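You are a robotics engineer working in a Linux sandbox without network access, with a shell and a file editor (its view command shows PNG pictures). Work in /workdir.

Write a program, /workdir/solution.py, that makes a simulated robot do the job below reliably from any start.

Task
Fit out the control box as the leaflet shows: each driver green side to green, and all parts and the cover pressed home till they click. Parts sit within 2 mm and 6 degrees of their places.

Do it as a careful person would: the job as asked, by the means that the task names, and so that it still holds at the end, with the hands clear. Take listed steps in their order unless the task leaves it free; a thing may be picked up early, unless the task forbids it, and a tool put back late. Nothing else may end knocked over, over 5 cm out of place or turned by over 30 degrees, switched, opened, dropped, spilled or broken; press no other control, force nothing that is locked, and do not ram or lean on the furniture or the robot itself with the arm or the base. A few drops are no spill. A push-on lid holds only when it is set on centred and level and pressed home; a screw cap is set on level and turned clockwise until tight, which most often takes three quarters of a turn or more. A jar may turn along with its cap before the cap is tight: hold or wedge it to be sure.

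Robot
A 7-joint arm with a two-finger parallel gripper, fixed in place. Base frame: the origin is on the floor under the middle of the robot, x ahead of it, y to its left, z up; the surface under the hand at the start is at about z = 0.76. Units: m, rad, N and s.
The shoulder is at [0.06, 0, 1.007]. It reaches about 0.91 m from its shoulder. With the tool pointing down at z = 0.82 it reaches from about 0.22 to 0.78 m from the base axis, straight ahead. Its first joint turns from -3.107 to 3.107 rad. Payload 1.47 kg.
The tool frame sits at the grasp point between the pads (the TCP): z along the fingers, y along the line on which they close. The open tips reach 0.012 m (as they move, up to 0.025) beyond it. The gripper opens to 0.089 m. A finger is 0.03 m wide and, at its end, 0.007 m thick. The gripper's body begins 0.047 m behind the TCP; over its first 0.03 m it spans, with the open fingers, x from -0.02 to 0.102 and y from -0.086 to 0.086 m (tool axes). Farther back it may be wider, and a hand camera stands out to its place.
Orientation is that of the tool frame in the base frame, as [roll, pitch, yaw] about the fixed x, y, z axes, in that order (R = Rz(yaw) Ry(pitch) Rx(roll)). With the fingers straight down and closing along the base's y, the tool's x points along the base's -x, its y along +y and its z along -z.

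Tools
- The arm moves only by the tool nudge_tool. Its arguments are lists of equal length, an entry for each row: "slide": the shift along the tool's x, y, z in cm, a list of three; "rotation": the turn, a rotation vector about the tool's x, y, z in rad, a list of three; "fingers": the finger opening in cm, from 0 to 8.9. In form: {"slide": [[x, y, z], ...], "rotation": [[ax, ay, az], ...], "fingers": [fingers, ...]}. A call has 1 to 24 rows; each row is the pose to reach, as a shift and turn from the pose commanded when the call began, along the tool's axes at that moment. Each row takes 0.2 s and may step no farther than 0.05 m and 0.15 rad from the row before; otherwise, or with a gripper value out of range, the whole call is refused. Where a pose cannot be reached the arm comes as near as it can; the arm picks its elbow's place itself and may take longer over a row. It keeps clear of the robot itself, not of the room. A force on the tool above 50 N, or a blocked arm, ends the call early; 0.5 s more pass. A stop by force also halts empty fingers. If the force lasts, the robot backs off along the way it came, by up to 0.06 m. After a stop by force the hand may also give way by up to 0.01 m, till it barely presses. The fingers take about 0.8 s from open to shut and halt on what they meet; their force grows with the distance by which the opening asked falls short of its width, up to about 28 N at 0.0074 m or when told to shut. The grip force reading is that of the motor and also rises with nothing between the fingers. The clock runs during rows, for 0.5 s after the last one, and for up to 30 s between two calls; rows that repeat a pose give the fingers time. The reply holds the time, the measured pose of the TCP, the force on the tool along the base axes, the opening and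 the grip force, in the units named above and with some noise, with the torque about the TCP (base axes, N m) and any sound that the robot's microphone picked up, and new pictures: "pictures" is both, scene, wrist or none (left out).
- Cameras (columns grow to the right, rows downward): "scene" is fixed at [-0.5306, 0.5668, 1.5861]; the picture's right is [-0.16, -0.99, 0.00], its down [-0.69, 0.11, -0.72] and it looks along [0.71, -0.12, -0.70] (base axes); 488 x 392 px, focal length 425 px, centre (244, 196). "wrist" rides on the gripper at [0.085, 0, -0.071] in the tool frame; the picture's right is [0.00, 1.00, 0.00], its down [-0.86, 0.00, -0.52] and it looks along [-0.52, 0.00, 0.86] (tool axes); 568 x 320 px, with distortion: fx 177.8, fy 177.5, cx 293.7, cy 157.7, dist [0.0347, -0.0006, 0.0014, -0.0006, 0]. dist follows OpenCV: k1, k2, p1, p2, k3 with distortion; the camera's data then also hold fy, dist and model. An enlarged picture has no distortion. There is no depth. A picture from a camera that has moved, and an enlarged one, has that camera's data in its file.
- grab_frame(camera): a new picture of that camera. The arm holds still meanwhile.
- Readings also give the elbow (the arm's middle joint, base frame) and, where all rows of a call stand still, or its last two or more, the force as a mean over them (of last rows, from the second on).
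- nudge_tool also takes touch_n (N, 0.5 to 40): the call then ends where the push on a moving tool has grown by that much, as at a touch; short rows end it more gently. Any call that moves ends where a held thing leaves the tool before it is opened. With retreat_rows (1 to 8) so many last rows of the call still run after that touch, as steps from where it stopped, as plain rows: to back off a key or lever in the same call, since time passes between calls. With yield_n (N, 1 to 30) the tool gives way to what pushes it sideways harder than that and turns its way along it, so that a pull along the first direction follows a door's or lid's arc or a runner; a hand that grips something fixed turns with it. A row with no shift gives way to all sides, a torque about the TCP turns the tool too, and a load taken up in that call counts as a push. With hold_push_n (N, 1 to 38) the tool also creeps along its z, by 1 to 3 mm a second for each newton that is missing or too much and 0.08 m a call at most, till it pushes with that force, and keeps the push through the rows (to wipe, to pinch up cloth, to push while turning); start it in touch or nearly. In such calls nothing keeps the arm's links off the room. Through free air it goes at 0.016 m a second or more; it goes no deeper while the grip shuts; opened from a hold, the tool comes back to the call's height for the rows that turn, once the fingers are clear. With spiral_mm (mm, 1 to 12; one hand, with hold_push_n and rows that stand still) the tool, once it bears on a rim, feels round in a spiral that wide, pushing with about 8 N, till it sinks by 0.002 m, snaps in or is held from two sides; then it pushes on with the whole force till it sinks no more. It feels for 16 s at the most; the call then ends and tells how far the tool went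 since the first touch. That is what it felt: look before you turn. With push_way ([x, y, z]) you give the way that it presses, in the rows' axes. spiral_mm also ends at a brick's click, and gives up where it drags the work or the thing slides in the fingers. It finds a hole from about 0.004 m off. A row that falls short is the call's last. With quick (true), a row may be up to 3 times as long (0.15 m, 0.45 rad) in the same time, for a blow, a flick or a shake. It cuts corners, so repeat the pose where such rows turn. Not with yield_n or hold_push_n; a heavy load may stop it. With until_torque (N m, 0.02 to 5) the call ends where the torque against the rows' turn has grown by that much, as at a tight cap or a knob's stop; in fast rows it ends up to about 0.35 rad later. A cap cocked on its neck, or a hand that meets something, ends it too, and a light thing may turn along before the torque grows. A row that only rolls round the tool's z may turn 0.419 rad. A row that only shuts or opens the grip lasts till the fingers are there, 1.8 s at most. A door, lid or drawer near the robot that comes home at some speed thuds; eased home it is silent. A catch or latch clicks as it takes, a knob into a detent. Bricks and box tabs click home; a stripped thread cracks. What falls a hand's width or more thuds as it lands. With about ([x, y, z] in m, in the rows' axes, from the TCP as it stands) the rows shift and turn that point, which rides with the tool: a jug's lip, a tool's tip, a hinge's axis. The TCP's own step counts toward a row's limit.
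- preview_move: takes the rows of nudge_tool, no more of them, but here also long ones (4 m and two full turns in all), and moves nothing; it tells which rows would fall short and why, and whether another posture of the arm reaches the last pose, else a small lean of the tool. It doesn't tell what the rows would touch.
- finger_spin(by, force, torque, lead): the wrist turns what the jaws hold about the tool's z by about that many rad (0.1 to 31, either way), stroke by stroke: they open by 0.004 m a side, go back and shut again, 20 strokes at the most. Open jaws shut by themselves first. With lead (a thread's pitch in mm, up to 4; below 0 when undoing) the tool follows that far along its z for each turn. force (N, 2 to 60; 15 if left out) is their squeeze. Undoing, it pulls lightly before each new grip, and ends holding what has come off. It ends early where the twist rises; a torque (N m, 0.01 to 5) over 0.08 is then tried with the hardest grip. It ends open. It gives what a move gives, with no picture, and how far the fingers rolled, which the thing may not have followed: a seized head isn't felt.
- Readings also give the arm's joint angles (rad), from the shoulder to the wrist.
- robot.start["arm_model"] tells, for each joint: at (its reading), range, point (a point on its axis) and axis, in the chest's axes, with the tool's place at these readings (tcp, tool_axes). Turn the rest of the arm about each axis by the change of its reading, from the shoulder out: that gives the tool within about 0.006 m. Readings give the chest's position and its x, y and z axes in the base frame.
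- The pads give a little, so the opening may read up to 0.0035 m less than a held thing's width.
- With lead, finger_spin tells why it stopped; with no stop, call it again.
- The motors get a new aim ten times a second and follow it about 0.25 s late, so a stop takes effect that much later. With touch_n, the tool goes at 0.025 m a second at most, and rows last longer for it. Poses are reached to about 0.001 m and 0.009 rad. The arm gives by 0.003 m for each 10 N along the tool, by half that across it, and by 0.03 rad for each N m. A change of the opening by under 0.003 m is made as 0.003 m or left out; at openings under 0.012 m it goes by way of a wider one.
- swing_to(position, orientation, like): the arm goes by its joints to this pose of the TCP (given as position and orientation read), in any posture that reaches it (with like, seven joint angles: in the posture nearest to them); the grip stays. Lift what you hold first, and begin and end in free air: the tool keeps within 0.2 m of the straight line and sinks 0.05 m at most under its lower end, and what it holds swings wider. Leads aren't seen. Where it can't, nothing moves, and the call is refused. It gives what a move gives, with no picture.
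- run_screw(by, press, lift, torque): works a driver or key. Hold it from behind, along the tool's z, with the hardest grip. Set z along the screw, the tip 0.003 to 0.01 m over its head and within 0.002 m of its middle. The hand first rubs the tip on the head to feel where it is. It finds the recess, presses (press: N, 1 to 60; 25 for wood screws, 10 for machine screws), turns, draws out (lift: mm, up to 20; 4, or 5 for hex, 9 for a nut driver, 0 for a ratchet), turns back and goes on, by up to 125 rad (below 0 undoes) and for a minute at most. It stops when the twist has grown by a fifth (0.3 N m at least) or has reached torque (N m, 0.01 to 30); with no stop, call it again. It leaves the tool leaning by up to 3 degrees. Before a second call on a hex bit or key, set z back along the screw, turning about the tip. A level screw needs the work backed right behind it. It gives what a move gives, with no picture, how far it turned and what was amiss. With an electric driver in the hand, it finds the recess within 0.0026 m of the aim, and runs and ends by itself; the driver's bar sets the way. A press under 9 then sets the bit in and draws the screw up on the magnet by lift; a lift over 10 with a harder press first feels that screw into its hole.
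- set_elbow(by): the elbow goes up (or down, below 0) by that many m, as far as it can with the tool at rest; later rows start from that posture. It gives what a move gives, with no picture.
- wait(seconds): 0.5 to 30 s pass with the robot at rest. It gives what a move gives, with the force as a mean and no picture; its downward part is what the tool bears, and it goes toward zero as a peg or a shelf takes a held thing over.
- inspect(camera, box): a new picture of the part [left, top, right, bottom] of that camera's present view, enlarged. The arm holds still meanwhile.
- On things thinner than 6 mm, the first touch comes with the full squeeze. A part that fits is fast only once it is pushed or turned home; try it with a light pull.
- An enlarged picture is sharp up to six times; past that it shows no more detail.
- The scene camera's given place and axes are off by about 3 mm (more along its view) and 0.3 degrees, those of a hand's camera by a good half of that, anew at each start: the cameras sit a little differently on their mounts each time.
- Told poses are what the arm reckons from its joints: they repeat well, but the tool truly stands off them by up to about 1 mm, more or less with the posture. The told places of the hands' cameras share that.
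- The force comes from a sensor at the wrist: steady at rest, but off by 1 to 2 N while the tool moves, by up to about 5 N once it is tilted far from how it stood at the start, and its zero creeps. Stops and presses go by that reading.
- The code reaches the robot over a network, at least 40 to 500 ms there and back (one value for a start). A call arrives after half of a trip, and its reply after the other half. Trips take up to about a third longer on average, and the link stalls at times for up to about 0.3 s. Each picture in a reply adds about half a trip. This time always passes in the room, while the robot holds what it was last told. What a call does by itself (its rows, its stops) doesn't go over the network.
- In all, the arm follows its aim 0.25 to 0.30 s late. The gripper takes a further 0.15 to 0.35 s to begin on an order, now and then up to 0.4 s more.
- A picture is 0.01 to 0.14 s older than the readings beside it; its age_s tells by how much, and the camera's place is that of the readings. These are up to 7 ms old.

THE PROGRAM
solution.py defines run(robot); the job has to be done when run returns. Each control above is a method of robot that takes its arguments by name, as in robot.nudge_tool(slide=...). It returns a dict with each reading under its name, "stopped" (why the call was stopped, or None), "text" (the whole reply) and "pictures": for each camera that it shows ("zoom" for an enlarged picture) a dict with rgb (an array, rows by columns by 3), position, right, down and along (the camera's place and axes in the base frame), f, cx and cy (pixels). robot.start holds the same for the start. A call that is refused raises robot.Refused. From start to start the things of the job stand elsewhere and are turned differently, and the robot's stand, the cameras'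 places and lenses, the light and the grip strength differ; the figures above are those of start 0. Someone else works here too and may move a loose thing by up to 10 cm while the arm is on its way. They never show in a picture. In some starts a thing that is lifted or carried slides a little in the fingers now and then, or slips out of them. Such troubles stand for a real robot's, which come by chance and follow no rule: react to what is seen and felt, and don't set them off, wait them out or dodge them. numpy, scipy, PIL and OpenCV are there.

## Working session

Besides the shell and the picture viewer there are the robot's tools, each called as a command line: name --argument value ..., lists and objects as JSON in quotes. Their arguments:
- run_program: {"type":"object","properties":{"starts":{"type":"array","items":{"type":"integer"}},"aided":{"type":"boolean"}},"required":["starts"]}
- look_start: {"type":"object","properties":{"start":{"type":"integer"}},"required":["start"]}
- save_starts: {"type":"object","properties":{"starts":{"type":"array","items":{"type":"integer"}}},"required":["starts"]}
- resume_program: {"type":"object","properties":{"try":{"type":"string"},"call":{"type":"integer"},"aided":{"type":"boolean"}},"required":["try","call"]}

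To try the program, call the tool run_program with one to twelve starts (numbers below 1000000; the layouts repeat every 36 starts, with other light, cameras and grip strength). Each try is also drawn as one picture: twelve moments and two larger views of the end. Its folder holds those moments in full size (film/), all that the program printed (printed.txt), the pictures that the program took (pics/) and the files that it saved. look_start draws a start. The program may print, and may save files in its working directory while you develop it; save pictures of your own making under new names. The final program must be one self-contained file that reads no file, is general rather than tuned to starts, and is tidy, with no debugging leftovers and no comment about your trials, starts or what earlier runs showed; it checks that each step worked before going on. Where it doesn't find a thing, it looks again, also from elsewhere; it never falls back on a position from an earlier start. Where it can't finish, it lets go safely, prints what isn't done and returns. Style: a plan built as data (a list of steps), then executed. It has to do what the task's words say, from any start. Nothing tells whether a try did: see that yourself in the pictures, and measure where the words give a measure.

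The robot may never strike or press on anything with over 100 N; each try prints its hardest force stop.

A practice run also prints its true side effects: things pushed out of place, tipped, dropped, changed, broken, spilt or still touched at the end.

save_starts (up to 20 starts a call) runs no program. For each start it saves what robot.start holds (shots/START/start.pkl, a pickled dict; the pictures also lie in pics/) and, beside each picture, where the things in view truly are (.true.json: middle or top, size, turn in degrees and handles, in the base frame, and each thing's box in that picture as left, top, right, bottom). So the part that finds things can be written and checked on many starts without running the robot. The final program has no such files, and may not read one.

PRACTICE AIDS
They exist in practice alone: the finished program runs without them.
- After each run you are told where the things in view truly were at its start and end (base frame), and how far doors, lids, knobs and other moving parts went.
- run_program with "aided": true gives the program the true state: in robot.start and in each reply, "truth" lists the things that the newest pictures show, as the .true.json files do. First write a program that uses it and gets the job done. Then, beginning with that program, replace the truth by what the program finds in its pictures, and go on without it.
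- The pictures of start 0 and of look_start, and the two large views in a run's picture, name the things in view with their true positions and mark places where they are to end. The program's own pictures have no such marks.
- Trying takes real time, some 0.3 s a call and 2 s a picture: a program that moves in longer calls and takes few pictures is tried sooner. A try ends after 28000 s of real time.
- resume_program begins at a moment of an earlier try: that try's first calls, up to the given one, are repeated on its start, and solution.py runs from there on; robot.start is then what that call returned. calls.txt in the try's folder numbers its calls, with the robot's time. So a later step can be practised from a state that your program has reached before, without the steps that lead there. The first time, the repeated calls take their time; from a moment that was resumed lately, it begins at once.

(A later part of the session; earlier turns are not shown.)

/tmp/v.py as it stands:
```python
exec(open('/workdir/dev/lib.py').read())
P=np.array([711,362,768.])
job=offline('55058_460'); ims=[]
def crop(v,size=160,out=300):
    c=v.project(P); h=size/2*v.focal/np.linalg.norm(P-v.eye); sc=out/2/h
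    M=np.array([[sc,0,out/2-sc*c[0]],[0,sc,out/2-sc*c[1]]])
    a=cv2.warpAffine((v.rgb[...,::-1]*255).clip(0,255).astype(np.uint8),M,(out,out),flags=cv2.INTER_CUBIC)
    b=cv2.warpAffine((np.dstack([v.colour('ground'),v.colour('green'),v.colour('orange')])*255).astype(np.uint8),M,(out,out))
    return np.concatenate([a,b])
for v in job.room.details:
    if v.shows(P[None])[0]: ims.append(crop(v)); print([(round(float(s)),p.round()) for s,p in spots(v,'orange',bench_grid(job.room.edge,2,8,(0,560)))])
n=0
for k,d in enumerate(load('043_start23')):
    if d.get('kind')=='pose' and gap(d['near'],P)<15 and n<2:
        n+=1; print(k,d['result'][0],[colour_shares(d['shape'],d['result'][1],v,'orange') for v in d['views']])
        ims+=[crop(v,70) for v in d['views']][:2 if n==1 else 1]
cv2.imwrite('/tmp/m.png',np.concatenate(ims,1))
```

```bash
cd /workdir; cp -r src old/src_ctx9; python3 /tmp/v.py; cat src/b_shapes.py; cat dev/dbg.py dev/full.py; cat dev/reg.py dev/regsum.py dev/neg.py; ls ck | wc -l; du -sh ck runs; df -h /workdir | tail -1
```

```text
[(86, array([722., 394., 768.])), (50, array([762.,  86., 768.])), (42, array([770., 346., 768.])), (32, array([806., 392., 768.])), (28, array([666., 380., 768.])), (24, array([718., 310., 768.]))]
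40 0.29404605768148184 [(np.float32(0.1216383), np.float32(0.12200633)), (np.float32(0.5800094), np.float32(0.20923345))]
50 0.30328119369698736 [(np.float32(0.4820139), np.float32(0.21147613)), (np.float32(0.5259392), np.float32(0.42250058))]
# ---------------------------------------------------------------- the things
# A part's origin is the middle of the face that sits on its socket; its pins point along -z.

PIN = 5.5


def driver_shape(colour):
    blocks = [(-7.6, 7.6, -10.15, 10.15, 2.5, 4.1, colour), (-5, 5, -3, 9, 4.1, 7.1, colour)]
    blocks += [(-5, 5, y, y + 1, 7.1, 17.1, colour) for y in np.linspace(-3, 8, 5)]
    for side, strip in ((-1, "green"), (1, "black")):
        blocks += [(side * 5.1, side * 7.6, -10.15, 10.15, *z, strip) for z in ((0, 2.5), (4.1, 4.9))]
        blocks += [(side * 6.03, side * 6.67, y - 0.32, y + 0.32, -PIN, 0, "brass")
                   for y in 2.54 * (np.arange(8) - 3.5)]
    return Shape(blocks, 1.4)


def fuse_shape(colour):
    return Shape([(-1.8, 1.8, -9.25, 9.25, 0, 10.5, colour), (-2.5, 2.5, -9.55, 9.55, 10.5, 12.3, colour)]
                 + [(-0.32, 0.32, side * 2.1, side * 7.25, -PIN, 0, "brass") for side in (-1, 1)], 0.8)


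def relay_shape():
    return Shape([(-7.6, 7.6, -11.2, 11.2, 0, 24.9, "blue")]
                 + [(x * 4.1, x * 4.9, y * 3.2, y * 8.1, -PIN, 0, "brass") for x in (-1, 1) for y in (-1, 1)], 0.9)


def box_shape():
    blocks = [(-70, 70, -52.5, 52.5, 0, 14, "black"), (-64.8, 64.8, -47.3, 47.3, 14, 18.3, "board")]
    for side in (-1, 1):
        blocks += [(side * 64.8, side * 66.9, -49.4, 49.4, 14, 19, "black"),
                   (-64.8, 64.8, side * 47.3, side * 49.4, 14, 19, "black")]
    for x in (-45, -15, 15, 45):
        blocks += [(x - 10.05, x, 12.45, 37.55, 18.3, 27, "green"), (x, x + 10.05, 12.45, 37.55, 18.3, 27, "black")]
    for x, half_x, half_y in ((-45, 3.8, 10.65), (-17, 3.8, 10.65), (16, 8.3, 11.4)):
        blocks.append((x - half_x, x + half_x, -21 - half_y, -21 + half_y, 18.3, 27, "white"))
    return Shape(blocks, 2.5)


def tray_shape():
    nests = [(x, 27.5, 10, 12.6) for x in (-68, -22.7, 22.7, 68)]
    nests += [(-54, -27.5, 8.3, 11.4), (0, -27.5, 3.8, 10.7), (54, -27.5, 3.8, 10.7)]
    return Shape([(-87.5, 87.5, -49.5, 49.5, 0, 5, "pink")]
                 + [(x - a, x + a, y - b, y + b, 5, 12, "pink") for x, y, a, b in nests], 3)


BOX, TRAY = box_shape(), tray_shape()
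COVER = Shape([(-70, 70, -52.5, 52.5, 0, 43, "smoke"), (-19.8, 19.8, -19.8, 19.8, 43, 57, "black")], 2.5)
# The teal test cradle's clamp is too clear to be seen, and stands open beyond the cradle's side.
CLAMP = Shape([(-46, 46, side * near, side * far, *z, "clear") for side in (-1, 1)
               for near, far, z in ((40, 76, (30, 85)), (52, 104, (85, 142)))], 50)
COVER_SEAT = shift(16 * Z)

# bite: how far above the seat the fingers' corner goes in a grip from the side.
# solid: the share of its outline that its colour fills at the least.
Part = namedtuple("Part", "name shape colour seat keyed bite solid", defaults=[0.6])


def driver(name, shape, colour, x):
    return Part(name, shape, colour, shift([x, 25, 27]), True, 5.0, 0.18)


MOTOR_DRIVER = driver_shape("purple")
PARTS = [
    driver("X driver", MOTOR_DRIVER, "purple", -45),
    driver("Y driver", MOTOR_DRIVER, "purple", -15),
    driver("Z driver", MOTOR_DRIVER, "purple", 15),
    driver("extruder driver", driver_shape("orange"), "orange", 45),
    Part("10 A fuse", fuse_shape("red"), "red", shift([-45, -21, 27]), False, 6.0),
    Part("20 A fuse", fuse_shape("yellow"), "yellow", shift([-17, -21, 27]), False, 6.0),
    Part("bed relay", relay_shape(), "blue", shift([16, -21, 27]), False, 10.0),
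]


import pickle,time,functools,os,glob as _glob
np.set_printoptions(precision=2,suppress=True,linewidth=200)
GAIN=[1.]; LOG=open('log.txt','w'); PICS=[]; T0=time.time(); TRUTH={}; DATA=[]; CLOCK=[0]; COUNT=[None]; CUR=[None]
def log(*a): __builtins__['print'](*a,file=LOG) if isinstance(__builtins__,dict) else __builtins__.print(*a,file=LOG); LOG.flush()
def print(*a): log('>>',*a,'[t=%.0f call %s]'%(CLOCK[0],COUNT[0] and COUNT[0].n))
_vi=View.__init__
def _init(self,picture,*k): _vi(self,picture,*k); self.pic={**picture,'gain':k[2]}
View.__init__=_init
def _overlay(v,things,around,size,out=200,label=''):
    im=(v.rgb[...,::-1]*255).clip(0,255).astype(np.uint8)
    c=v.project(around); h=size/2*v.focal/np.linalg.norm(around-v.eye); sc=out/2/h
    M=np.array([[sc,0,out/2-sc*c[0]],[0,sc,out/2-sc*c[1]]]); im=cv2.warpAffine(im,M,(out,out),flags=cv2.INTER_CUBIC)
    for sh,p in things:
        for q in v.project(visible_edges(v,sh,p)[0]): cv2.circle(im,tuple(int(x) for x in np.round((M@[*q,1])*4)),2,(255,255,0),-1,cv2.LINE_AA,2)
    cv2.putText(im,'%d %s'%(len(PICS),label),(3,14),0,0.45,(0,0,0),3); cv2.putText(im,'%d %s'%(len(PICS),label),(3,14),0,0.45,(255,255,255),1)
    PICS.append(im)
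def _save():
    for k in range(0,len(PICS),40):
        P=PICS[k:k+40]; P=P+[np.zeros_like(P[0])]*(-len(P)%8)
        cv2.imwrite('ov%d.png'%(k//40),np.concatenate([np.concatenate(P[i:i+8],1) for i in range(0,len(P),8)]))
    np.save('ov.npy',np.array(PICS))
def _desc(p): return '%s tilt %.0f head %.0f'%(p[:3,3].round(0),np.degrees(np.arccos(np.clip(p[2,2],-1,1))),np.degrees(heading(p[:3,0] if abs(p[2,2])>.7 else p[:3,2])))
def _wrap(cls,name,after=None):
    f=getattr(cls,name)
    @functools.wraps(f)
    def g(self,*a,**k):
        r=f(self,*a,**k)
        if after: after(self,r,*a,**k)
        else: log('  ',name)
        return r
    setattr(cls,name,g)
_read=Arm.read
def _rd(self,r):
    s=_read(self,r); tx=r.get('text',''); CLOCK[0]=r['clock']
    snd=[l for l in tx.split('\n') if 'heard' in l]
    if (s and 'as much as was asked' not in s) or (snd and 'snap' not in snd[0]): log('     STOP',s and s[:70],snd,'tip',self.tip.round(0),'F',self.force,'w',self.width)
    return s
Arm.read=_rd
NM={'purple':'motor driver','orange':'extruder driver','red':'ten-amp fuse','yellow':'twenty-amp fuse','blue':'bed relay'}
def _true(name,point):
    C=[t for t in TRUTH.get('t',[]) if t['name']==name]
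    return min(C,key=lambda t:np.linalg.norm(np.array(t['centre'])*1000-point)) if C else None
_fp=find_pose
def find_pose(shape,views,near,things,expected):
    r=_fp(shape,views,near,things,expected); _keep(dict(kind='pose',shape=shape,views=views,near=near,things=things,expected=expected,truth=TRUTH.get('t',[]),result=r)); return r
def _keep(d):
    with open('data.pkl','ab') as f: _P(f).dump(d)
def _ex(self,r,part,near):
    e=''
    if r[1] is not None:
        mid=carry(r[1],part.shape.middle); t=_true(NM[part.colour],mid)
        if t:
            d=mid-np.array(t['centre'])*1000; dt=np.degrees(np.arccos(np.clip(r[1][2,2],-1,1)))-t['tilt']
            e='err %.1f,%.0f'%(np.linalg.norm(d),dt)+(' WRONG' if (np.linalg.norm(d)>4 or abs(dt)>7) and r[0]>.28 else '')
        _overlay(self.fresh[1],[(part.shape,r[1])],mid,56,label='%.2f'%r[0])
    log('  examine',near.round(0),'%.2f'%r[0],_desc(r[1]) if r[1] is not None else '',e,'pic',len(PICS)-1)
_wrap(Hand,'examine',_ex)
def _ch(s,r,o):
    g,c=r
    if g: log('   grasp %.1f tip'%c,carry(g.tool,TIP).round(0),'z',g.tool[:3,2].round(2),'cam %.1f open %.0f/%.0f cov %.2f strain %.1f'%(heading(g.tool[:3,0]),g.opening,g.width,coverage(g.tool,g.cheeks),s.arm.strain(g.tool)),'risk %.1f %.1f'%(s.finger_risk(g.tool[None],[g.opening])[0],s.room.body_risk([g.tool])[0]))
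_wrap(Hand,'choose',_ch)
_wrap(Hand,'lift_alone',lambda s,r:log('   weight %.2f'%(s.tare-s.arm.force[2])))
_wrap(Hand,'shove',lambda s,r,part,pose:log('   SHOVE',pose[:3,3].round(0),'->',s.last_seen.round(0),'z',s.arm.pose[:3,2].round(2)))
_fe=Arm.feel
def _feel(self,goal,*a,**k):
    r=_fe(self,goal,*a,**k); d=self.pose[2,3]-goal[2,3]
    if d>7: log('     early touch %.1f'%d,self.force)
    return r
Arm.feel=_feel
_wrap(Hand,'close_on',lambda s,r,*a,**k:log('   gripped w %.1f held'%s.arm.width,s.held[:3,3].round(1)))
_wrap(Hand,'choose_stage',lambda s,r:log('stage',s.stage[:3,3].round(0),'head %.2f'%heading(s.stage[:3,0]),'edge',s.room.edge[:3,3].round(0),'cover',s.room.poses[COVER][:3,3].round(0),'box',s.room.poses[BOX][:3,3].round(0),'mount',s.arm.mount[:3,3].round(1)))
_wrap(Room,'survey'); _wrap(Hand,'put_aside')
def _loc(s,r,shape):
    t=_true('control box' if shape is BOX else 'fan cover',r[:3,3]); v=LAST[-1]
    log('  located',_desc(r),t and (t['centre'],t['yaw']),'sup %.2f'%support(shape,r,LAST[-2:],1.5),'pic',len(PICS)); _overlay(v,[(shape,r)],carry(r,shape.middle),200)
    _keep(dict(kind='locate',shape=shape,views=LAST[-3:],result=r,truth=t))
_wrap(Room,'locate',_loc)
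_look=Arm.look; LAST=[]
def _lk(self,*a,**k):
    v=_look(self,*a,**k); LAST.append(v); del LAST[:-4]; return v
Arm.look=_lk
_sh=Hand.see_held
def _see(self):
    h0=self.held.copy(); shape=self.room.carried; r=_sh(self)
    pose=self.arm.pose@self.held; d=inverse(h0)@self.held
    t=CUR[0] and _true(NM[CUR[0]],pose[:3,3]); e=''
    if t: e='tilt %.1f/%.0f err %s'%(np.degrees(np.arccos(pose[2,2])),t['tilt'],(carry(pose,shape.middle)-np.array(t['centre'])*1000).round(0))
    log('   held %.2f d'%support(shape,pose,LAST[-1:]),d[:3,3].round(1),np.degrees(turn_vector(d)).round(1),e,'pic',len(PICS))
    _keep(dict(kind='held',shape=shape,view=LAST[-1],tool=self.arm.pose,before=h0,after=self.held,width=self.grasp.width,truth=t))
    _overlay(LAST[-1],[(shape,pose)],carry(pose,shape.middle),48 if shape is not COVER else 200)
    return r
Hand.see_held=_see
_sb=Job.see_box
def _seeb(self,views,*a,**k):
    b0=self.room.poses[BOX].copy(); r=_sb(self,views,*a,**k)
    d=inverse(b0)@self.room.poses[BOX]; log('   box',r,'%.2f'%support(BOX,self.room.poses[BOX],views,1),'d',d[:3,3].round(1),np.degrees(turn_vector(d)).round(1))
    if not r: v=views[-1]; _overlay(v,[(BOX,self.room.poses[BOX])],v.eye+v.pose[:3,2]*(785-v.eye[2])/v.pose[2,2],125)
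    return r
Job.see_box=_seeb
_bd=Arm.bear_down; TR=[]
def _b(self,*a):
    r=_bd(self,*a); TR.append((self.tip[2],self.force[2],np.hypot(*self.force[:2]))); return r
Arm.bear_down=_b
_pr=Arm.press
def _p(self,*a,**k):
    TR.clear(); z=self.tip[2]; r=None
    try: r=_pr(self,*a,**k); return r
    finally: log('   press',r and (r[0],round(r[1],1)),'z0 %.1f'%z,' '.join('%.1f@%.0f'%(z-t[0],t[1]) for t in TR),'side %.0f'%max([t[2] for t in TR]+[0]))
Arm.press=_p
_to=Job.touch_off
def _t(self,part,seat):
    h=self.hand.held.copy(); _to(self,part,seat); log('   rim d',(inverse(h)@self.hand.held)[:3,3].round(1))
Job.touch_off=_t
def _si(s,r,part):
    seat=s.room.poses[BOX]@part.seat; t=_true(NM[part.colour],seat[:3,3])
    log('   sits',r,'share %.2f sup %.2f'%(colour_shares(part.shape,seat,LAST[-1],part.colour)[0],support(part.shape,seat,LAST[-1:],1)),t and (np.array(t['centre'])*1000-carry(seat,part.shape.middle)).round(0),'pic',len(PICS)); _overlay(LAST[-1],[(part.shape,seat)],carry(seat,part.shape.middle),50)
_wrap(Job,'sits',_si)
# ---- checkpoints
_SH={'BOX':BOX,'TRAY':TRAY,'COVER':COVER,**{'P%d'%k:p.shape for k,p in enumerate(PARTS)}}
class Counter:
    def __init__(s,robot,n=0): s._r=robot; s.n=n; s.start=robot.start; s.Refused=robot.Refused; COUNT[0]=s
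    def __getattr__(s,name):
        f=getattr(s._r,name)
        def g(**k):
            s.n+=1; r=f(**k)
            if name=='inspect':
                TRUTH['t']=r.get('truth',[])
                for t in TRUTH['t']:
                    if t['name'] not in ('extruder driver','ten-amp fuse','twenty-amp fuse','bed relay','control box','antistatic holder')+('fan cover',)*bool(CUR[0]): continue
                    c=np.array(t['centre'])*1000; o=TRUTH.get(t['name']); TRUTH[t['name']]=c
                    if o is not None and np.linalg.norm(c-o)>2.5 and t['name']!=NM.get(CUR[0]): log('     MOVED',t['name'],o,'->',c,'call',s.n)
            return r
        return g
class _P(pickle.Pickler):
    def persistent_id(s,o):
        if isinstance(o,Counter): return 'robot'
        if isinstance(o,Shape): return next((k for k,v in _SH.items() if v is o),None) or ('shape',o.blocks)
        if isinstance(o,Part): return ('part',[p.name for p in PARTS].index(o.name))
        if isinstance(o,Grasp): return ('grasp',tuple(o))
        if isinstance(o,View): return ('view',o.pic,(o.told,o.pose,o.others),getattr(o,'clear',np.zeros(0)).astype(np.float16))
class _U(pickle.Unpickler):
    def persistent_load(s,i):
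        if i=='robot': return COUNT[0]
        if isinstance(i,str): return _SH[i]
        if i[0]=='shape': return Shape(i[1],50)
        if i[0]=='part': return PARTS[i[1]]
        if i[0]=='grasp': return Grasp(*i[1])
        v=View(i[1],i[2][0],np.eye(4),i[1].get('gain',GAIN[0]),i[2][2]); v.pose=i[2][1]; v.clear=i[3].astype(np.float32); return v
CKID='%05d'%(hash((time.time(),os.getpid()))%100000)
def checkpoint(job,tag):
    d={n:{k:v for k,v in vars(o).items() if k not in('arm','room','hand')} for n,o in dict(job=job,arm=job.arm,room=job.room,hand=job.hand).items()}
    os.makedirs('/workdir/ck',exist_ok=True)
    _P(open('/workdir/ck/%s_%d_%s.pkl'%(CKID,job.arm.robot.n,tag),'wb')).dump(d); log('== ck %s_%d'%(CKID,job.arm.robot.n))
def restore(robot,key):
    Counter(robot,int(key.split('_')[1])); d=_U(open(_glob.glob('/workdir/ck/%s_*'%key)[0],'rb')).load()
    job=Job.__new__(Job); job.arm=Arm.__new__(Arm); job.room=Room.__new__(Room); job.hand=Hand.__new__(Hand)
    for n,o in dict(job=job,arm=job.arm,room=job.room,hand=job.hand).items(): vars(o).update(d[n])
    job.closed=getattr(job,'closed',False); job.hand.expected=getattr(job.hand,'expected',[]); job.room.arm=job.hand.arm=job.arm; job.hand.room=job.room
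    return job
def run_steps(robot,steps,job=None):
    job=job or Job(Counter(robot))
    try:
        for k in steps:
            step=PLAN[k]; print(step.name); CUR[0]=step.arguments and step.arguments[0].colour
            for _ in range(step.tries):
                if k>1: checkpoint(job,str(k))
                if succeeds(lambda: step.action(job,*step.arguments),robot,1): break
                succeeds(job.recover,robot,4)
            else: print('GAVE UP'); break
        import resource; print('END cpu %.0f rss %d'%(time.process_time(),resource.getrusage(0).ru_maxrss/1000),[resource.getrlimit(k) for k in (resource.RLIMIT_AS,resource.RLIMIT_CPU,resource.RLIMIT_DATA)])
    finally: _save()
    return job
import traceback
def succeeds(action,robot,tries):
    for _ in range(tries):
        try: action(); return True
        except (Trouble,robot.Refused) as t: print(f"  {t}")
        except Exception as t: print('  BUG',traceback.format_exc()[-700:])
    return False
_nu=Arm.nudge
def _nudge(self,poses,pressing=False,**o):
    r=None
    try: r=_nu(self,poses,pressing,**o); return r
    finally:
        m=inverse(poses[-1])@self.pose
        if r is not True and not pressing and self.width>0.5*(self.opening==0) and (np.linalg.norm(m[:3,3])>4 or np.linalg.norm(turn_vector(m))>.05): log('     SHORT %.0f %.2f'%(np.linalg.norm(m[:3,3]),np.linalg.norm(turn_vector(m))),'q',self.joints,'twist %.2f'%self.wrist(self.pose)[1],'tip',self.tip.round(0),'call',COUNT[0].n)
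Arm.nudge=_nudge
_un=Arm.untangle
def _unt(self):
    q=self.joints.copy(); _un(self)
    if np.abs(q-self.joints).max()>.01: log('     UNTANGLE',q,'->',self.joints)
Arm.untangle=_unt
_tr=Room.travel; _fo=Arm.follow; HI=[0]
def _trav(self,goal):
    if not self.carried: return _tr(self,goal)
    HI[0]=0; t=time.process_time()
    try: _tr(self,goal)
    finally:
        if HI[0]>110: log('     carried up to %.0f cpu %.1f'%(HI[0],time.process_time()-t))
def _fol(self,poses,**k):
    HI[0]=max([HI[0]]+[carry(p,TIP)[2]-BENCH for p in poses]); return _fo(self,poses,**k)
Room.travel=_trav; Arm.follow=_fol
def run(robot): run_steps(robot,range(len(PLAN)))
# reg.py tag part/2 [only-file]: re-run find_pose (no hints) on stored looks of real parts
exec(open('/workdir/dev/lib.py').read())
import time
names={id(p.shape):p for p in PARTS}
tag,half=sys.argv[1],int(sys.argv[2]); only=set(open(sys.argv[3]).read().split()) if len(sys.argv)>3 else None
out=open('/tmp/reg_%s_%d.txt'%(tag,half),'w'); n=0
for r in sorted(glob.glob('/workdir/runs/*/data.pkl')):
    run=r.split('/')[-2]
    if run<'031' or (only and not any(o.startswith(run+'/') for o in only)): continue
    for i,d in enumerate(load(run)):
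        if d['kind']!='pose' or (only and '%s/%d'%(run,i) not in only): continue
        part=names[id(d['shape'])]; TRUTH['t']=d['truth']; t=_true(NM[part.colour],d['near'])
        if not t or np.linalg.norm(np.array(t['centre'])*1000-d['near'])>22: continue
        n+=1
        if n%2!=half: continue
        t0=time.process_time(); s,pose=_fp(d['shape'],d['views'],d['near'],d['things'],[])
        sh,fi=np.max([colour_shares(part.shape,pose,v,part.colour) for v in d['views']],0)
        e=np.linalg.norm(carry(pose,part.shape.middle)-np.array(t['centre'])*1000); dt=np.degrees(np.arccos(np.clip(pose[2,2],-1,1)))-t['tilt']
        dr=np.degrees(np.linalg.norm(turn_vector(inverse(pose)@d['result'][1])))
        print('%s/%d %s %.2f %.1f %.0f %d %.0f %.1f'%(run,i,part.colour,s*(.4+.6*sh)*min(sh*fi/part.solid,1),e,dt,t['tilt'],dr,time.process_time()-t0),file=out,flush=True)
import sys,glob,numpy as np
R=[l.split() for f in glob.glob('/tmp/reg_%s_*.txt'%sys.argv[1]) for l in open(f)]
bad=[r for r in R if float(r[3])>4 or abs(float(r[4]))>8 or float(r[2])<.28]
print(len(R),'bad',len(bad),'cpu %.1f'%np.mean([float(r[7]) for r in R]))
for r in sorted(bad): print(' '.join(r))
open('/tmp/bad_%s.txt'%sys.argv[1],'w').write(' '.join(r[0] for r in bad))
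def run(robot):
    job=run_steps(robot,[0]); room,hand=job.room,job.hand
    try:
        for k,n in ((0,5),(3,3),(4,3),(5,3),(6,3)):
            part=PARTS[k]; log('>>',part.name)
            for place in room.sightings(part.colour)[:n]:
                succeeds(lambda: hand.examine(part,place,()),robot,1)
    finally: _save()
620
7.1G	ck
4.5G	runs
/dev/vda        252G   13G   69G  16% /
```

View /tmp/m.png

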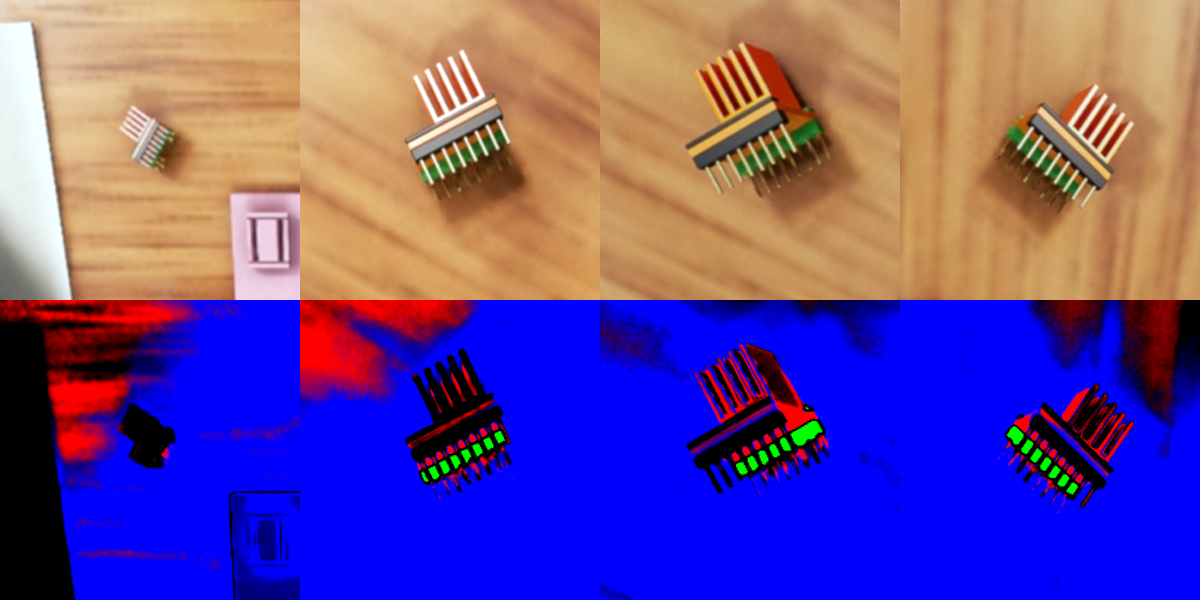

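```bash
cd /workdir; ls runs | tr '\n' ' '; echo; ls runs/043_start23 | head -30; ls shots | tr '\n' ' '; echo; head -c 1500 runs/043_start23/log.txt; sed -n 1,80p src/d_arm.py
```

```text
002_start1 003_start0 004_start1 005_start1 006_start1 007_start0 007_start1 007_start10 007_start12 007_start16 007_start18 007_start2 007_start3 007_start4 007_start5 007_start6 007_start8 008_start10 008_start3 009_start10 010_start0 010_start1 010_start12 010_start16 010_start18 010_start3 010_start4 010_start5 011_start2 012_start2 013_start2 014_start2 015_start2 016_start2 017_start1 017_start2 017_start3 018_start2 019_start1 019_start2 019_start3 020_start1 020_start10 021_start1 021_start3 022_start0 022_start10 022_start2 022_start4 023_start10 023_start2 024_start2 024_start3 025_start10 025_start2 025_start3 026_start10 026_start2 026_start4 026_start5 027_start4 027_start6 027_start7 027_start8 028_start11 028_start6 028_start8 028_start9 029_start12 029_start13 029_start14 029_start15 030_start12 030_start13 030_start16 030_start17 030_start18 030_start19 031_start18 032_start16 033_start12 034_start0 034_start37 035_start1 036_start1 037_start0 037_start38 037_start39 037_start41 037_start46 037_start54 038_start40 038_start42 038_start43 038_start45 038_start47 038_start48 038_start49 038_start52 038_start53 038_start55 039_start40 039_start42 039_start43 039_start45 039_start47 039_start48 040_start42 041_start44 041_start49 041_start50 041_start52 041_start53 041_start55 042_start40 042_start42 042_start43 042_start47 042_start73 042_start75 043_start20 043_start21 043_start22 043_start23 043_start24 043_start25 
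calls.txt
data.pkl
film
film.png
log.txt
ov.npy
ov0.png
ov1.png
ov2.png
ov3.png
pics
printed.txt
solution.py
0 1 10 11 12 13 14 15 16 17 18 19 2 3 4 5 6 7 8 9 
>> look the bench over [t=0 call 0]
   survey
stage [ 578. -440.  760.] head 0.30 edge [492.   0. 760.] cover [ 676. -164.  760.] box [661.  27. 760.] mount [-0.7  0.3 -5.6]
>> bring the box within reach [t=43 call 24]
>> fit the X driver [t=43 call 24]
== ck 55058_24
  examine [528. 244. 768.] 0.53 [527. 235. 768.] tilt 102 head 89 err 0.5,0 pic 0
   grasp 0.8 tip [527. 237. 761.] z [ 0.  0. -1.] cam 1.6 open 30/20 cov 0.88 strain 0.1 risk 0.0 0.0
   gripped w 20.3 held [-2.4 -0.  18. ]
   weight -0.24
     early touch 15.8 [ 1.4 -1.7  2.8]
  examine [ 574. -441.  767.] 0.50 [ 585. -447.  768.] tilt 102 head -158 err 1.4,0 pic 1
   gripped w 20.3 held [-6.   0.  26.4]
  examine [ 589. -441.  771.] 0.56 [ 589. -440.  765.] tilt 0 head 67 err 1.3,0 pic 2
   grasp -2.8 tip [ 589. -440.  766.] z [-0. -0. -1.] cam 1.2 open 30/20 cov 0.90 strain 0.3 risk 0.0 0.0
   gripped w 20.3 held [-0.3 -0.  24.7]
>>   the fingers caught hold of something else [t=188 call 78]
   survey
stage [ 578. -360.  760.] head 0.45 edge [492.   0. 760.] cover [ 678. -165.  760.] box [661.  28. 760.] mount [-0.7  0.3 -5.6]
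== ck 55058_103
  examine [ 589. -440.  771.] 0.56 [ 590. -440.  766.] tilt 0 head 66 err 1.2,0 pic 3
   grasp 2.1 tip [ 590. -440.  766.] z [ 0.  0. -1.] cam 1.2 open 30/20 cov 0.90 strain 0.3 risk 4.9 0.0
   gripped w 20.3 held [-0.1  0.  24.6]
   weight 0.04
   held 0.43 d [-0.2  0.1 -0.3] [ 0.  -0.2  0.3] tilt 0.2/0 err [-0. -1. -1.] pic 4
   box True 0.48 d [ 0.3 -0.1  0.1] [-0.  0

# ---------------------------------------------------------------- the arm

CAMERA = np.array([85.0, 0.0, -71.0])
TIP = np.array([0.0, 0.0, 24.7])
WRIST = np.array([0.0, 0.0, -247.0])
WRIST_OFFSET = 76.0
UPPER_ARM, FOREARM = 297.7, 351.0
REACH = 645.0
PALM_SLOPE = 0.75  # Rays that point farther down in the picture than this meet the hand's body.
FIRM, LIMIT = 34.0, 46.0  # The force that seats what has clicked, and the most that is used to make it click.
NOTHING = np.zeros((0, 3))


def tool_axes(yaw, tilt=0.0):
    """Fingers down, the camera toward `yaw`; a positive tilt raises the camera."""
    return turn(Z * (yaw + np.pi)) @ turn(Y * tilt) @ np.diag([-1.0, 1, -1, 1])


def tool_at(point, axes, anchor=TIP):
    """The pose with these axes that has a point of the tool at a point of the room."""
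    return shift(point - carry(axes, anchor)) @ axes


def tilt_of(pose):
    return np.arccos(np.clip(-pose[2, 2], -1, 1))


def finger_points(opening):
    """Points on the outline of the fingers' ends."""
    tips = lattice(np.linspace(-15, 15, 9), opening / 2 + np.array([0, 3.5, 7]), [TIP[2]])
    backs = [lattice(np.linspace(-15, 15, count), [opening / 2 + thick], [z])
             for z, thick, count in ((14, 8, 7), (0, 15, 3))]
    one = np.concatenate([tips, *backs])
    return np.r_[one, one * [1, -1, 1]]


def swept_points(opening):
    """Points around the space that the fingers' ends pass through as they shut."""
    ys = np.linspace(-1, 1, 13)
    sides = [lattice([-15, 15], ys * (opening / 2 + thick), [z]) for z, thick in ((20, 7.3), (14, 8), (7, 11), (0, 15))]
    return np.concatenate([lattice(np.linspace(-15, 15, 11), ys * (opening / 2 + 7), [TIP[2]]), *sides])


def fingers_shape(opening):
    half = opening / 2
    return Shape([block for side in (-1, 1) for block in (
        (-15, 15, side * half, side * (half + 7), -30, TIP[2], "black"),
        (-15, 15, side * half, side * (half + 15), -40, 5, "black"))], 50)


def girdle(half_x, half_y, z):
    """Points on a rounded rectangle across the tool."""
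    ways = np.array([level(angle) for angle in np.arange(12) * np.pi / 6])
    return np.sign(ways) * np.abs(ways) ** 0.6 * [half_x, half_y, 0] + z * Z


# The hand's outline: its knuckles, the block on its back, the camera, and its body up to the wrist.
BODY_POINTS = np.concatenate([
    lattice([-14, 14], [-42, 42], [-22]), lattice([-8, 8], [-71, 71], [-50]),
    lattice([-60], [-20, 20], [-81, -120]), lattice([76, 110], [-17, 17], [-64, -92]), [[55, 0, -100]],
    girdle(26, 54, -45), girdle(33, 56, -85), girdle(40, 54, -125), girdle(43, 52, -165),
    girdle(48, 48, -205), girdle(62, 62, -245)])


def glide(start, goal, spin=None, pace=30.0):
    """Poses that take the fingertips straight to the goal, turning by `spin` about the vertical."""
    if spin is None:
        spin = wrap(heading(goal[:3, 1]) - heading(start[:3, 1]))
    rest = turn_vector(inverse(start) @ turn(-spin * Z) @ goal)
    first, last = carry(start, TIP), carry(goal, TIP)
    angle = abs(spin) + np.linalg.norm(rest)
    count = int(max((np.linalg.norm(last - first) + 25 * angle) / pace, angle / 0.125)) + 1
    return [tool_at(first + s * (last - first), turn(s * spin * Z) @ axes_of(start) @ turn(s * rest))
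            for s in np.arange(1, count + 1) / count]


class Arm:
    """The robot's controls in mm, with the newest readings."""
```

```bash
cd /workdir; sed -n 80,261p src/d_arm.py; cat src/a_geom.py
```

```text
    """The robot's controls in mm, with the newest readings."""

    def __init__(self, robot):
        self.robot = robot
        start = robot.start
        model, chest = start["arm_model"], np.array(start["chest axes"])
        self.hinges = 1000 * (start["chest position"] + model["point"] @ chest), model["axis"] @ chest
        self.shoulder = self.hinges[0][1]
        self.opening = 89.0
        self.clicks = 0
        self.read(start)
        self.first_pose, self.first_joints = self.pose, self.joints
        self.lens = start["pictures"]["wrist"]
        self.camera = inverse(self.pose) @ camera_pose(self.lens)
        self.mount, self.gain = np.eye(4), 1.0

    def read(self, reply):
        self.pose = shift(1000 * np.array(reply["position"]))
        self.pose[:3, :3] = Rotation.from_euler("xyz", reply["orientation"]).as_matrix()
        self.aim = self.pose
        self.tip = carry(self.pose, TIP)
        self.joints = np.array(reply["joint angles"])
        self.width = 1000 * reply["gripper_width"]
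        self.force = np.array(reply.get("mean force", reply["contact_force"]))
        self.clicks += bool(re.search("heard:.*(snap|click)", reply["text"]))
        return reply["stopped"]

    def look(self, point=None, size=0.0, others=()):
        """A picture of the wrist camera: all of it, or `size` mm high around a point."""
        half = middle = whole = np.array(self.lens["rgb"].shape[1::-1]) / 2
        if point is not None:
            seen = carry(inverse(self.pose @ self.camera), point)
            slope = np.clip(seen[:2] / max(seen[2], 1), -2, 2)
            bulge = 1 + self.lens["dist"][0] * slope @ slope
            half = whole * np.clip(size * self.lens["f"] / max(seen[2], 1) / (2 * whole[1]), 0.15, 1)
            middle = (self.lens["cx"], self.lens["cy"]) + self.lens["f"] * bulge * slope
            middle = np.clip(middle, half, 2 * whole - half)
        reply = self.robot.inspect(camera="wrist", box=[int(v) for v in (*(middle - half), *(middle + half))])
        return View(reply["pictures"]["zoom"], self.pose @ self.camera, self.mount, self.gain, others)

    def set_gain(self):
        """Make the bench's wood look as bright as the colour classes expect."""
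        view = self.look()
        wood = view.brightness[view.colour("tan") > 0.5]
        if len(wood) > 3000:
            self.gain *= 0.66 / np.median(wood)

    def nudge(self, poses, pressing=False, **options):
        """One call's rows; tells whether a force that was to be expected ended it."""
        steps = [inverse(self.aim) @ pose for pose in poses]
        stopped = self.read(self.robot.nudge_tool(
            slide=[(s[:3, 3] / 10).tolist() for s in steps], rotation=[turn_vector(s).tolist() for s in steps],
            fingers=[self.opening / 10] * len(steps), **options))
        miss = inverse(poses[-1]) @ self.pose
        if stopped and not ((pressing or options) and "force" in stopped):
            raise Trouble(stopped.split(";")[0])
        if not stopped and max(np.linalg.norm(miss[:3, 3]), 80 * np.linalg.norm(turn_vector(miss))) > 40:
            raise Trouble("the arm fell short")
        # The joints move in small steps, so after a short move the aim is a better guide than the reading.
        if not stopped and np.linalg.norm(miss[:3, 3]) < 1.2 and np.linalg.norm(steps[-1][:3, 3]) < 40:
            self.aim = moved(poses[-1], 0.3 * np.r_[miss[:3, 3], turn_vector(miss)])
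        return bool(stopped)

    def follow(self, poses, **options):
        """Go through the poses; tells whether a force that was to be expected ended it."""
        poses = [self.within_reach(pose) for pose in list(poses) + poses[-1:] * 2]
        while poses:
            rows = [row for a, b in zip([self.aim] + poses, poses[:30]) for row in glide(a, b, pace=45)] + poses[30:]
            count = 20 if len(rows) > 24 else 24
            if self.nudge(rows[:count], **options):
                return True
            poses = rows[count:]
        return False

    def move(self, goal, pace=30.0):
        self.follow(glide(self.aim, goal, pace=pace))

    def rise(self, by):
        self.move(shift(by * Z) @ self.aim, pace=15)

    def rise_to(self, height):
        if self.tip[2] < BENCH + height:
            self.move(shift(Z * (BENCH + height - self.tip[2])) @ self.aim)

    def lift_elbow(self):
        self.read(self.robot.set_elbow(by=0.2))

    def grip(self, opening):
        self.opening = opening
        self.follow([self.aim] * 2)

    def feel(self, goal, force=3.0):
        """Go straight to the goal, slower toward the end; tells whether a touch came first."""
        length = np.linalg.norm(goal[:3, 3] - self.aim[:3, 3])
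        near = shift(unit(self.aim[:3, 3] - goal[:3, 3]) * min(length, 7)) @ goal
        return self.follow(glide(self.aim, near, pace=3.5) + glide(near, goal, pace=1.2), touch_n=force)

    def bear_down(self, upright, zero):
        """Push a little harder, with the tool as it stood and no side force; tells whether the force limit ended it."""
        lever, force = self.tip - self.shoulder, self.force - zero
        inward = unit(lever * [1, 1, 0]) * lever[2] / gap(self.tip, self.shoulder) * (force[2] > 2)
        righting = turn_about(carry(self.aim, TIP), 0.5 * turn_vector(upright @ inverse(self.pose)))
        goal = shift((2.5 if force[2] < 38 else 1.2) * (inward - Z) + 0.15 * force * [1, 1, 0]) @ righting @ self.aim
        stopped = self.follow([goal], pressing=True)
        self.aim = self.pose if stopped else goal
        return stopped

    def press(self, limit, travel, firm=FIRM, balk=LIMIT):
        """Press down from a touch, then ease off. Tells whether it clicked, and how far the tool sank.

        It ends at the force `limit`, or `firm` after a click, or `balk` if nothing gives, or after `travel` mm.
        """
        upright, zero, clicks = self.pose, self.force * [1, 1, 0], self.clicks
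        stopped, top = self.bear_down(upright, zero), self.tip[2]
        for _ in range(40):
            sunk = top - self.tip[2]
            most = min(limit, firm if self.clicks > clicks else balk if sunk < 0.55 else limit)
            if stopped or np.linalg.norm(self.force) > most or sunk > travel:
                break
            stopped = self.bear_down(upright, zero)
        sunk = top - self.tip[2]
        self.move(self.pose, pace=10)
        return self.clicks > clicks, sunk

    # ------------------------------------------------------------ reach and posture

    def wrist(self, pose):
        """Where the wrist joint would be, counted from the shoulder, and how far the tool would be twisted on it."""
        lever = carry(pose, WRIST) - self.shoulder
        x, y, _ = (unit(lever * [1, 1, 0]) - 0.45 * Z) @ pose[:3, :3]
        twist = np.arctan2(y, x)
        return lever - WRIST_OFFSET * pose[:3, :3] @ level(twist), twist

    def within_reach(self, pose):
        """The pose, drawn level toward the robot if the arm is too short for it."""
        lever = self.wrist(pose)[0]
        excess = np.hypot(*lever[:2]) - np.sqrt(max(REACH ** 2 - lever[2] ** 2, 0))
        return shift(-max(excess, 0) * unit(lever * [1, 1, 0])) @ pose

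    def kink(self, pose, lever):
        """How far the fingers point from where the wrist turns over: along the forearm's roll axis, or above it."""
        length = np.linalg.norm(lever)
        droop = np.arccos(min((length ** 2 + FOREARM ** 2 - UPPER_ARM ** 2) / (2 * length * FOREARM), 1)) + 0.22
        out, aside, up = pose[:3, 2] @ turn(heading(lever) * Z)[:3, :3]
        return np.hypot(aside, max(np.arcsin(lever[2] / length) - droop - np.arctan2(up, out), 0))

    def strain(self, pose):
        """A cost for stretching the arm and twisting or straightening the wrist; over 100 where it can't be done."""
        lever, twist = self.wrist(pose)
        slack = REACH - np.linalg.norm(lever)
        return (max(31 - slack, 0) / 12 + 100 * max(3 - slack, 0) + 0.08 * twist ** 2 + 10 * max(abs(twist) - 2.5, 0)
                + 25 * max(0.3 - self.kink(pose, lever), 0))

    def spin_to(self, goal):
        """The turn about the vertical that reaches the goal without running the wrist into its stop."""
        (here, now), (there, then) = self.wrist(self.pose), self.wrist(goal)
        if abs(now + self.joints[6]) > 4.5:
            now -= 2 * np.pi * np.sign(now)
        return then - now + wrap(heading(there) - heading(here))

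    def pose_at(self, joints):
        pose = self.first_pose
        for point, axis, angle in reversed(list(zip(*self.hinges, joints - self.first_joints))):
            pose = turn_about(point, angle * axis) @ pose
        return pose

    def untangle(self):
        """If the shoulder or the wrist has turned over, draw the hand back and up and set them right."""
        base, roll, bend = self.joints[[0, 4, 5]]
        bearing = heading(self.wrist(self.pose)[0])
        if abs(wrap(base - bearing)) < 1.7 and abs(roll) < (1.4 if bend < 0 else 2.7):
            return
        for reach, height in ((gap(self.tip, self.shoulder) - 30, 100), (430, 300)):
            point = self.shoulder * [1, 1, 0] + reach * level(heading(self.tip - self.shoulder))
            with suppress(Trouble):
                self.move(tool_at(point + Z * max(BENCH + height, self.tip[2]), axes_of(self.pose)))
        usual = np.array([bearing, 0.1, 0, 1.4, 0, 1.64, 0])
        for joints in np.linspace(self.joints, usual, 2 + int(np.abs(usual - self.joints).max() / 0.4))[1:]:
            pose = self.pose_at(joints)
            if self.read(self.robot.swing_to(position=(pose[:3, 3] / 1000).tolist(), like=joints.tolist(),
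                                             orientation=Rotation.from_matrix(pose[:3, :3]).as_euler("xyz").tolist())):
                raise Trouble("the arm was stopped")
"""Fit out the control box: four drivers, two fuses, the relay and the cover.

The parts lie on their sides. Each one is carried to a clear spot at the bench's
front edge, gripped there from the side, turned upright, lined up over its socket
with the wrist camera and pressed home. Lengths are in mm, angles in rad, and a
pose is a 4 x 4 matrix in the base frame.
"""
import re
from collections import namedtuple
from contextlib import suppress
from functools import lru_cache
from itertools import product

import cv2
import numpy as np
from numpy.lib.stride_tricks import sliding_window_view
from scipy.spatial import ConvexHull
from scipy.spatial.transform import Rotation

BENCH = 760.0
X, Y, Z = np.eye(3)
AROUND = 0 * X, X, -X, Y, -Y


class Trouble(Exception):
    """A step did not go as planned and may be tried again."""


class NoRoom(Trouble):
    """The hand can't get to a place."""


# ---------------------------------------------------------------- geometry

def unit(v):
    return v / np.maximum(np.linalg.norm(v, axis=-1, keepdims=True), 1e-12)


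def shift(v):
    pose = np.eye(4)
    pose[:3, 3] = v
    return pose


def turn(v):
    pose = np.eye(4)
    pose[:3, :3] = cv2.Rodrigues(np.asarray(v, float))[0]
    return pose


FLIPS = np.eye(4), turn(np.pi * Z)


def turn_about(point, v):
    return shift(point) @ turn(v) @ shift(-point)


def turn_onto(a, b):
    """The shortest turn that takes one direction onto another, as a vector."""
    return unit(np.cross(a, b)) * np.arccos(np.clip(a @ b, -1, 1))


def inverse(pose):
    return np.linalg.inv(pose)


def carry(pose, points):
    return np.asarray(points) @ pose[:3, :3].T + pose[:3, 3]


def turn_vector(pose):
    return Rotation.from_matrix(pose[:3, :3]).as_rotvec()


def heading(v):
    return np.arctan2(v[1], v[0])


def level(angle):
    return np.array([np.cos(angle), np.sin(angle), 0.0])


def wrap(angle, period=2 * np.pi):
    return (angle + period / 2) % period - period / 2


def axes_of(pose):
    return shift(-pose[:3, 3]) @ pose


def lattice(*axes):
    return np.stack(np.meshgrid(*axes, indexing="ij"), -1).reshape(-1, len(axes))


def sheet(xs, ys, z):
    return lattice(xs, ys, [z]).reshape(len(xs), len(ys), 3)


def gap(a, b):
    """The level distance between two points."""
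    return np.linalg.norm((a - b)[:2])


class Shape:
    """A rigid thing made of blocks (x0, x1, y0, y1, z0, z1, colour)."""

    def __init__(self, blocks, step=1.2):
        self.blocks = blocks
        bounds = np.array([b[:6] for b in blocks], float).reshape(-1, 3, 2)
        self.lo, self.hi = bounds.min(2), bounds.max(2)
        self.colours = sorted({b[6] for b in blocks})
        self.colour = np.array([self.colours.index(b[6]) for b in blocks])
        self.middle = (self.lo.min(0) + self.hi.max(0)) / 2
        self.radius = np.linalg.norm(self.hi.max(0) - self.middle)
        self.corners = np.concatenate([lattice(*b) for b in bounds])
        sides = ConvexHull(self.corners).equations
        weight = np.average((self.lo + self.hi) / 2, 0, (self.hi - self.lo).prod(1))
        feet = weight - (sides @ [*weight, 1])[:, None] * sides[:, :3]
        self.rests = -sides[(feet @ sides[:, :3].T + sides[:, 3]).max(1) < 1e-6, :3]
        points, axes = [], []
        for lo, hi in zip(self.lo, self.hi):
            for axis in range(3):
                count = min(int((hi - lo)[axis] / step), 24)
                spans = [(lo[k], hi[k]) for k in range(3)]
                spans[axis] = np.linspace(lo[axis], hi[axis], count + 2)[1:-1]
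                points.append(lattice(*spans))
                axes += [axis] * (4 * count)
        self.edge_points, self.edge_ways = np.concatenate(points), np.eye(3)[axes]

    def cast(self, origin, rays):
        """Each ray's first hit: distance in ray lengths, block (-1: none) and face axis."""
        slope = (1 / np.where(np.abs(rays) < 1e-9, 1e-9, rays)).astype(np.float32)
        enter, leave = [], np.inf
        for k in range(3):
            a = slope[:, k, None] * (self.lo[:, k] - origin[k]).astype(np.float32)
            b = slope[:, k, None] * (self.hi[:, k] - origin[k]).astype(np.float32)
            enter.append(np.minimum(a, b))
            leave = np.minimum(leave, np.maximum(a, b))
        hit = np.maximum(np.maximum(enter[0], enter[1]), enter[2])
        hit[(hit > leave) | (hit < 0)] = np.inf
        rows, block = np.arange(len(rays)), hit.argmin(1)
        face = np.argmax([e[rows, block] for e in enter], 0)
        hit = hit[rows, block]
        return hit, np.where(np.isfinite(hit), block, -1), face

    def lowest(self, pose):
        return carry(pose, self.corners)[:, 2].min()

    def settled(self, pose, floor=BENCH):
        """The nearest pose in which the shape rests on a level floor."""
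        ups = self.rests @ pose[:3, :3].T
        pose = turn_about(carry(pose, self.middle), turn_onto(ups[ups[:, 2].argmax()], Z)) @ pose
        return shift(Z * (floor - self.lowest(pose))) @ pose

    def height(self, points):
        """The height of the shape's top at the points (in the shape's frame); 0 beside it."""
        over = ((points[:, None, :2] > self.lo[:, :2]) & (points[:, None, :2] < self.hi[:, :2])).all(2)
        return (over * self.hi[:, 2]).max(1)

    def cheeks(self, axis):
        """Points on the two outermost faces across an axis, which a grip along it bears on."""
        sides = []
        for bounds, end in ((self.lo, self.lo[:, axis].min()), (self.hi, self.hi[:, axis].max())):
            outer = np.abs(bounds[:, axis] - end) < 0.5
            lo, hi = self.lo[outer].min(0), self.hi[outer].max(0)
            lo[axis] = hi[axis] = end
            sides.append(np.unique(lattice(*np.linspace(lo, hi, 13)[1::2].T), axis=0))
        return np.array(sides)

    def distance(self, points):
        """How far the points (in the shape's frame) are from the shape."""
        gaps = np.maximum(np.maximum(self.lo - points[:, None], points[:, None] - self.hi), 0)
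        return np.sqrt((gaps ** 2).sum(2).min(1))


def surface(things, points):
    """The height of the bench, or of whichever of the (shape, pose) pairs stands there."""
    tops = [pose[2, 3] + shape.height(carry(inverse(pose), points)) for shape, pose in things]
    return np.max([np.where(top > pose[2, 3], top, 0) for top, (_, pose) in zip(tops, things)]
                  + [np.full(len(points), BENCH)], 0)
```

save_starts --starts '[20,21,22,23,24,25]'

```text
shots/20: start.pkl, pics/000_scene.true.json, pics/000_wrist.true.json
shots/21: start.pkl, pics/000_scene.true.json, pics/000_wrist.true.json
shots/22: start.pkl, pics/000_scene.true.json, pics/000_wrist.true.json
shots/23: start.pkl, pics/000_scene.true.json, pics/000_wrist.true.json
shots/24: start.pkl, pics/000_scene.true.json, pics/000_wrist.true.json
shots/25: start.pkl, pics/000_scene.true.json, pics/000_wrist.true.json
```

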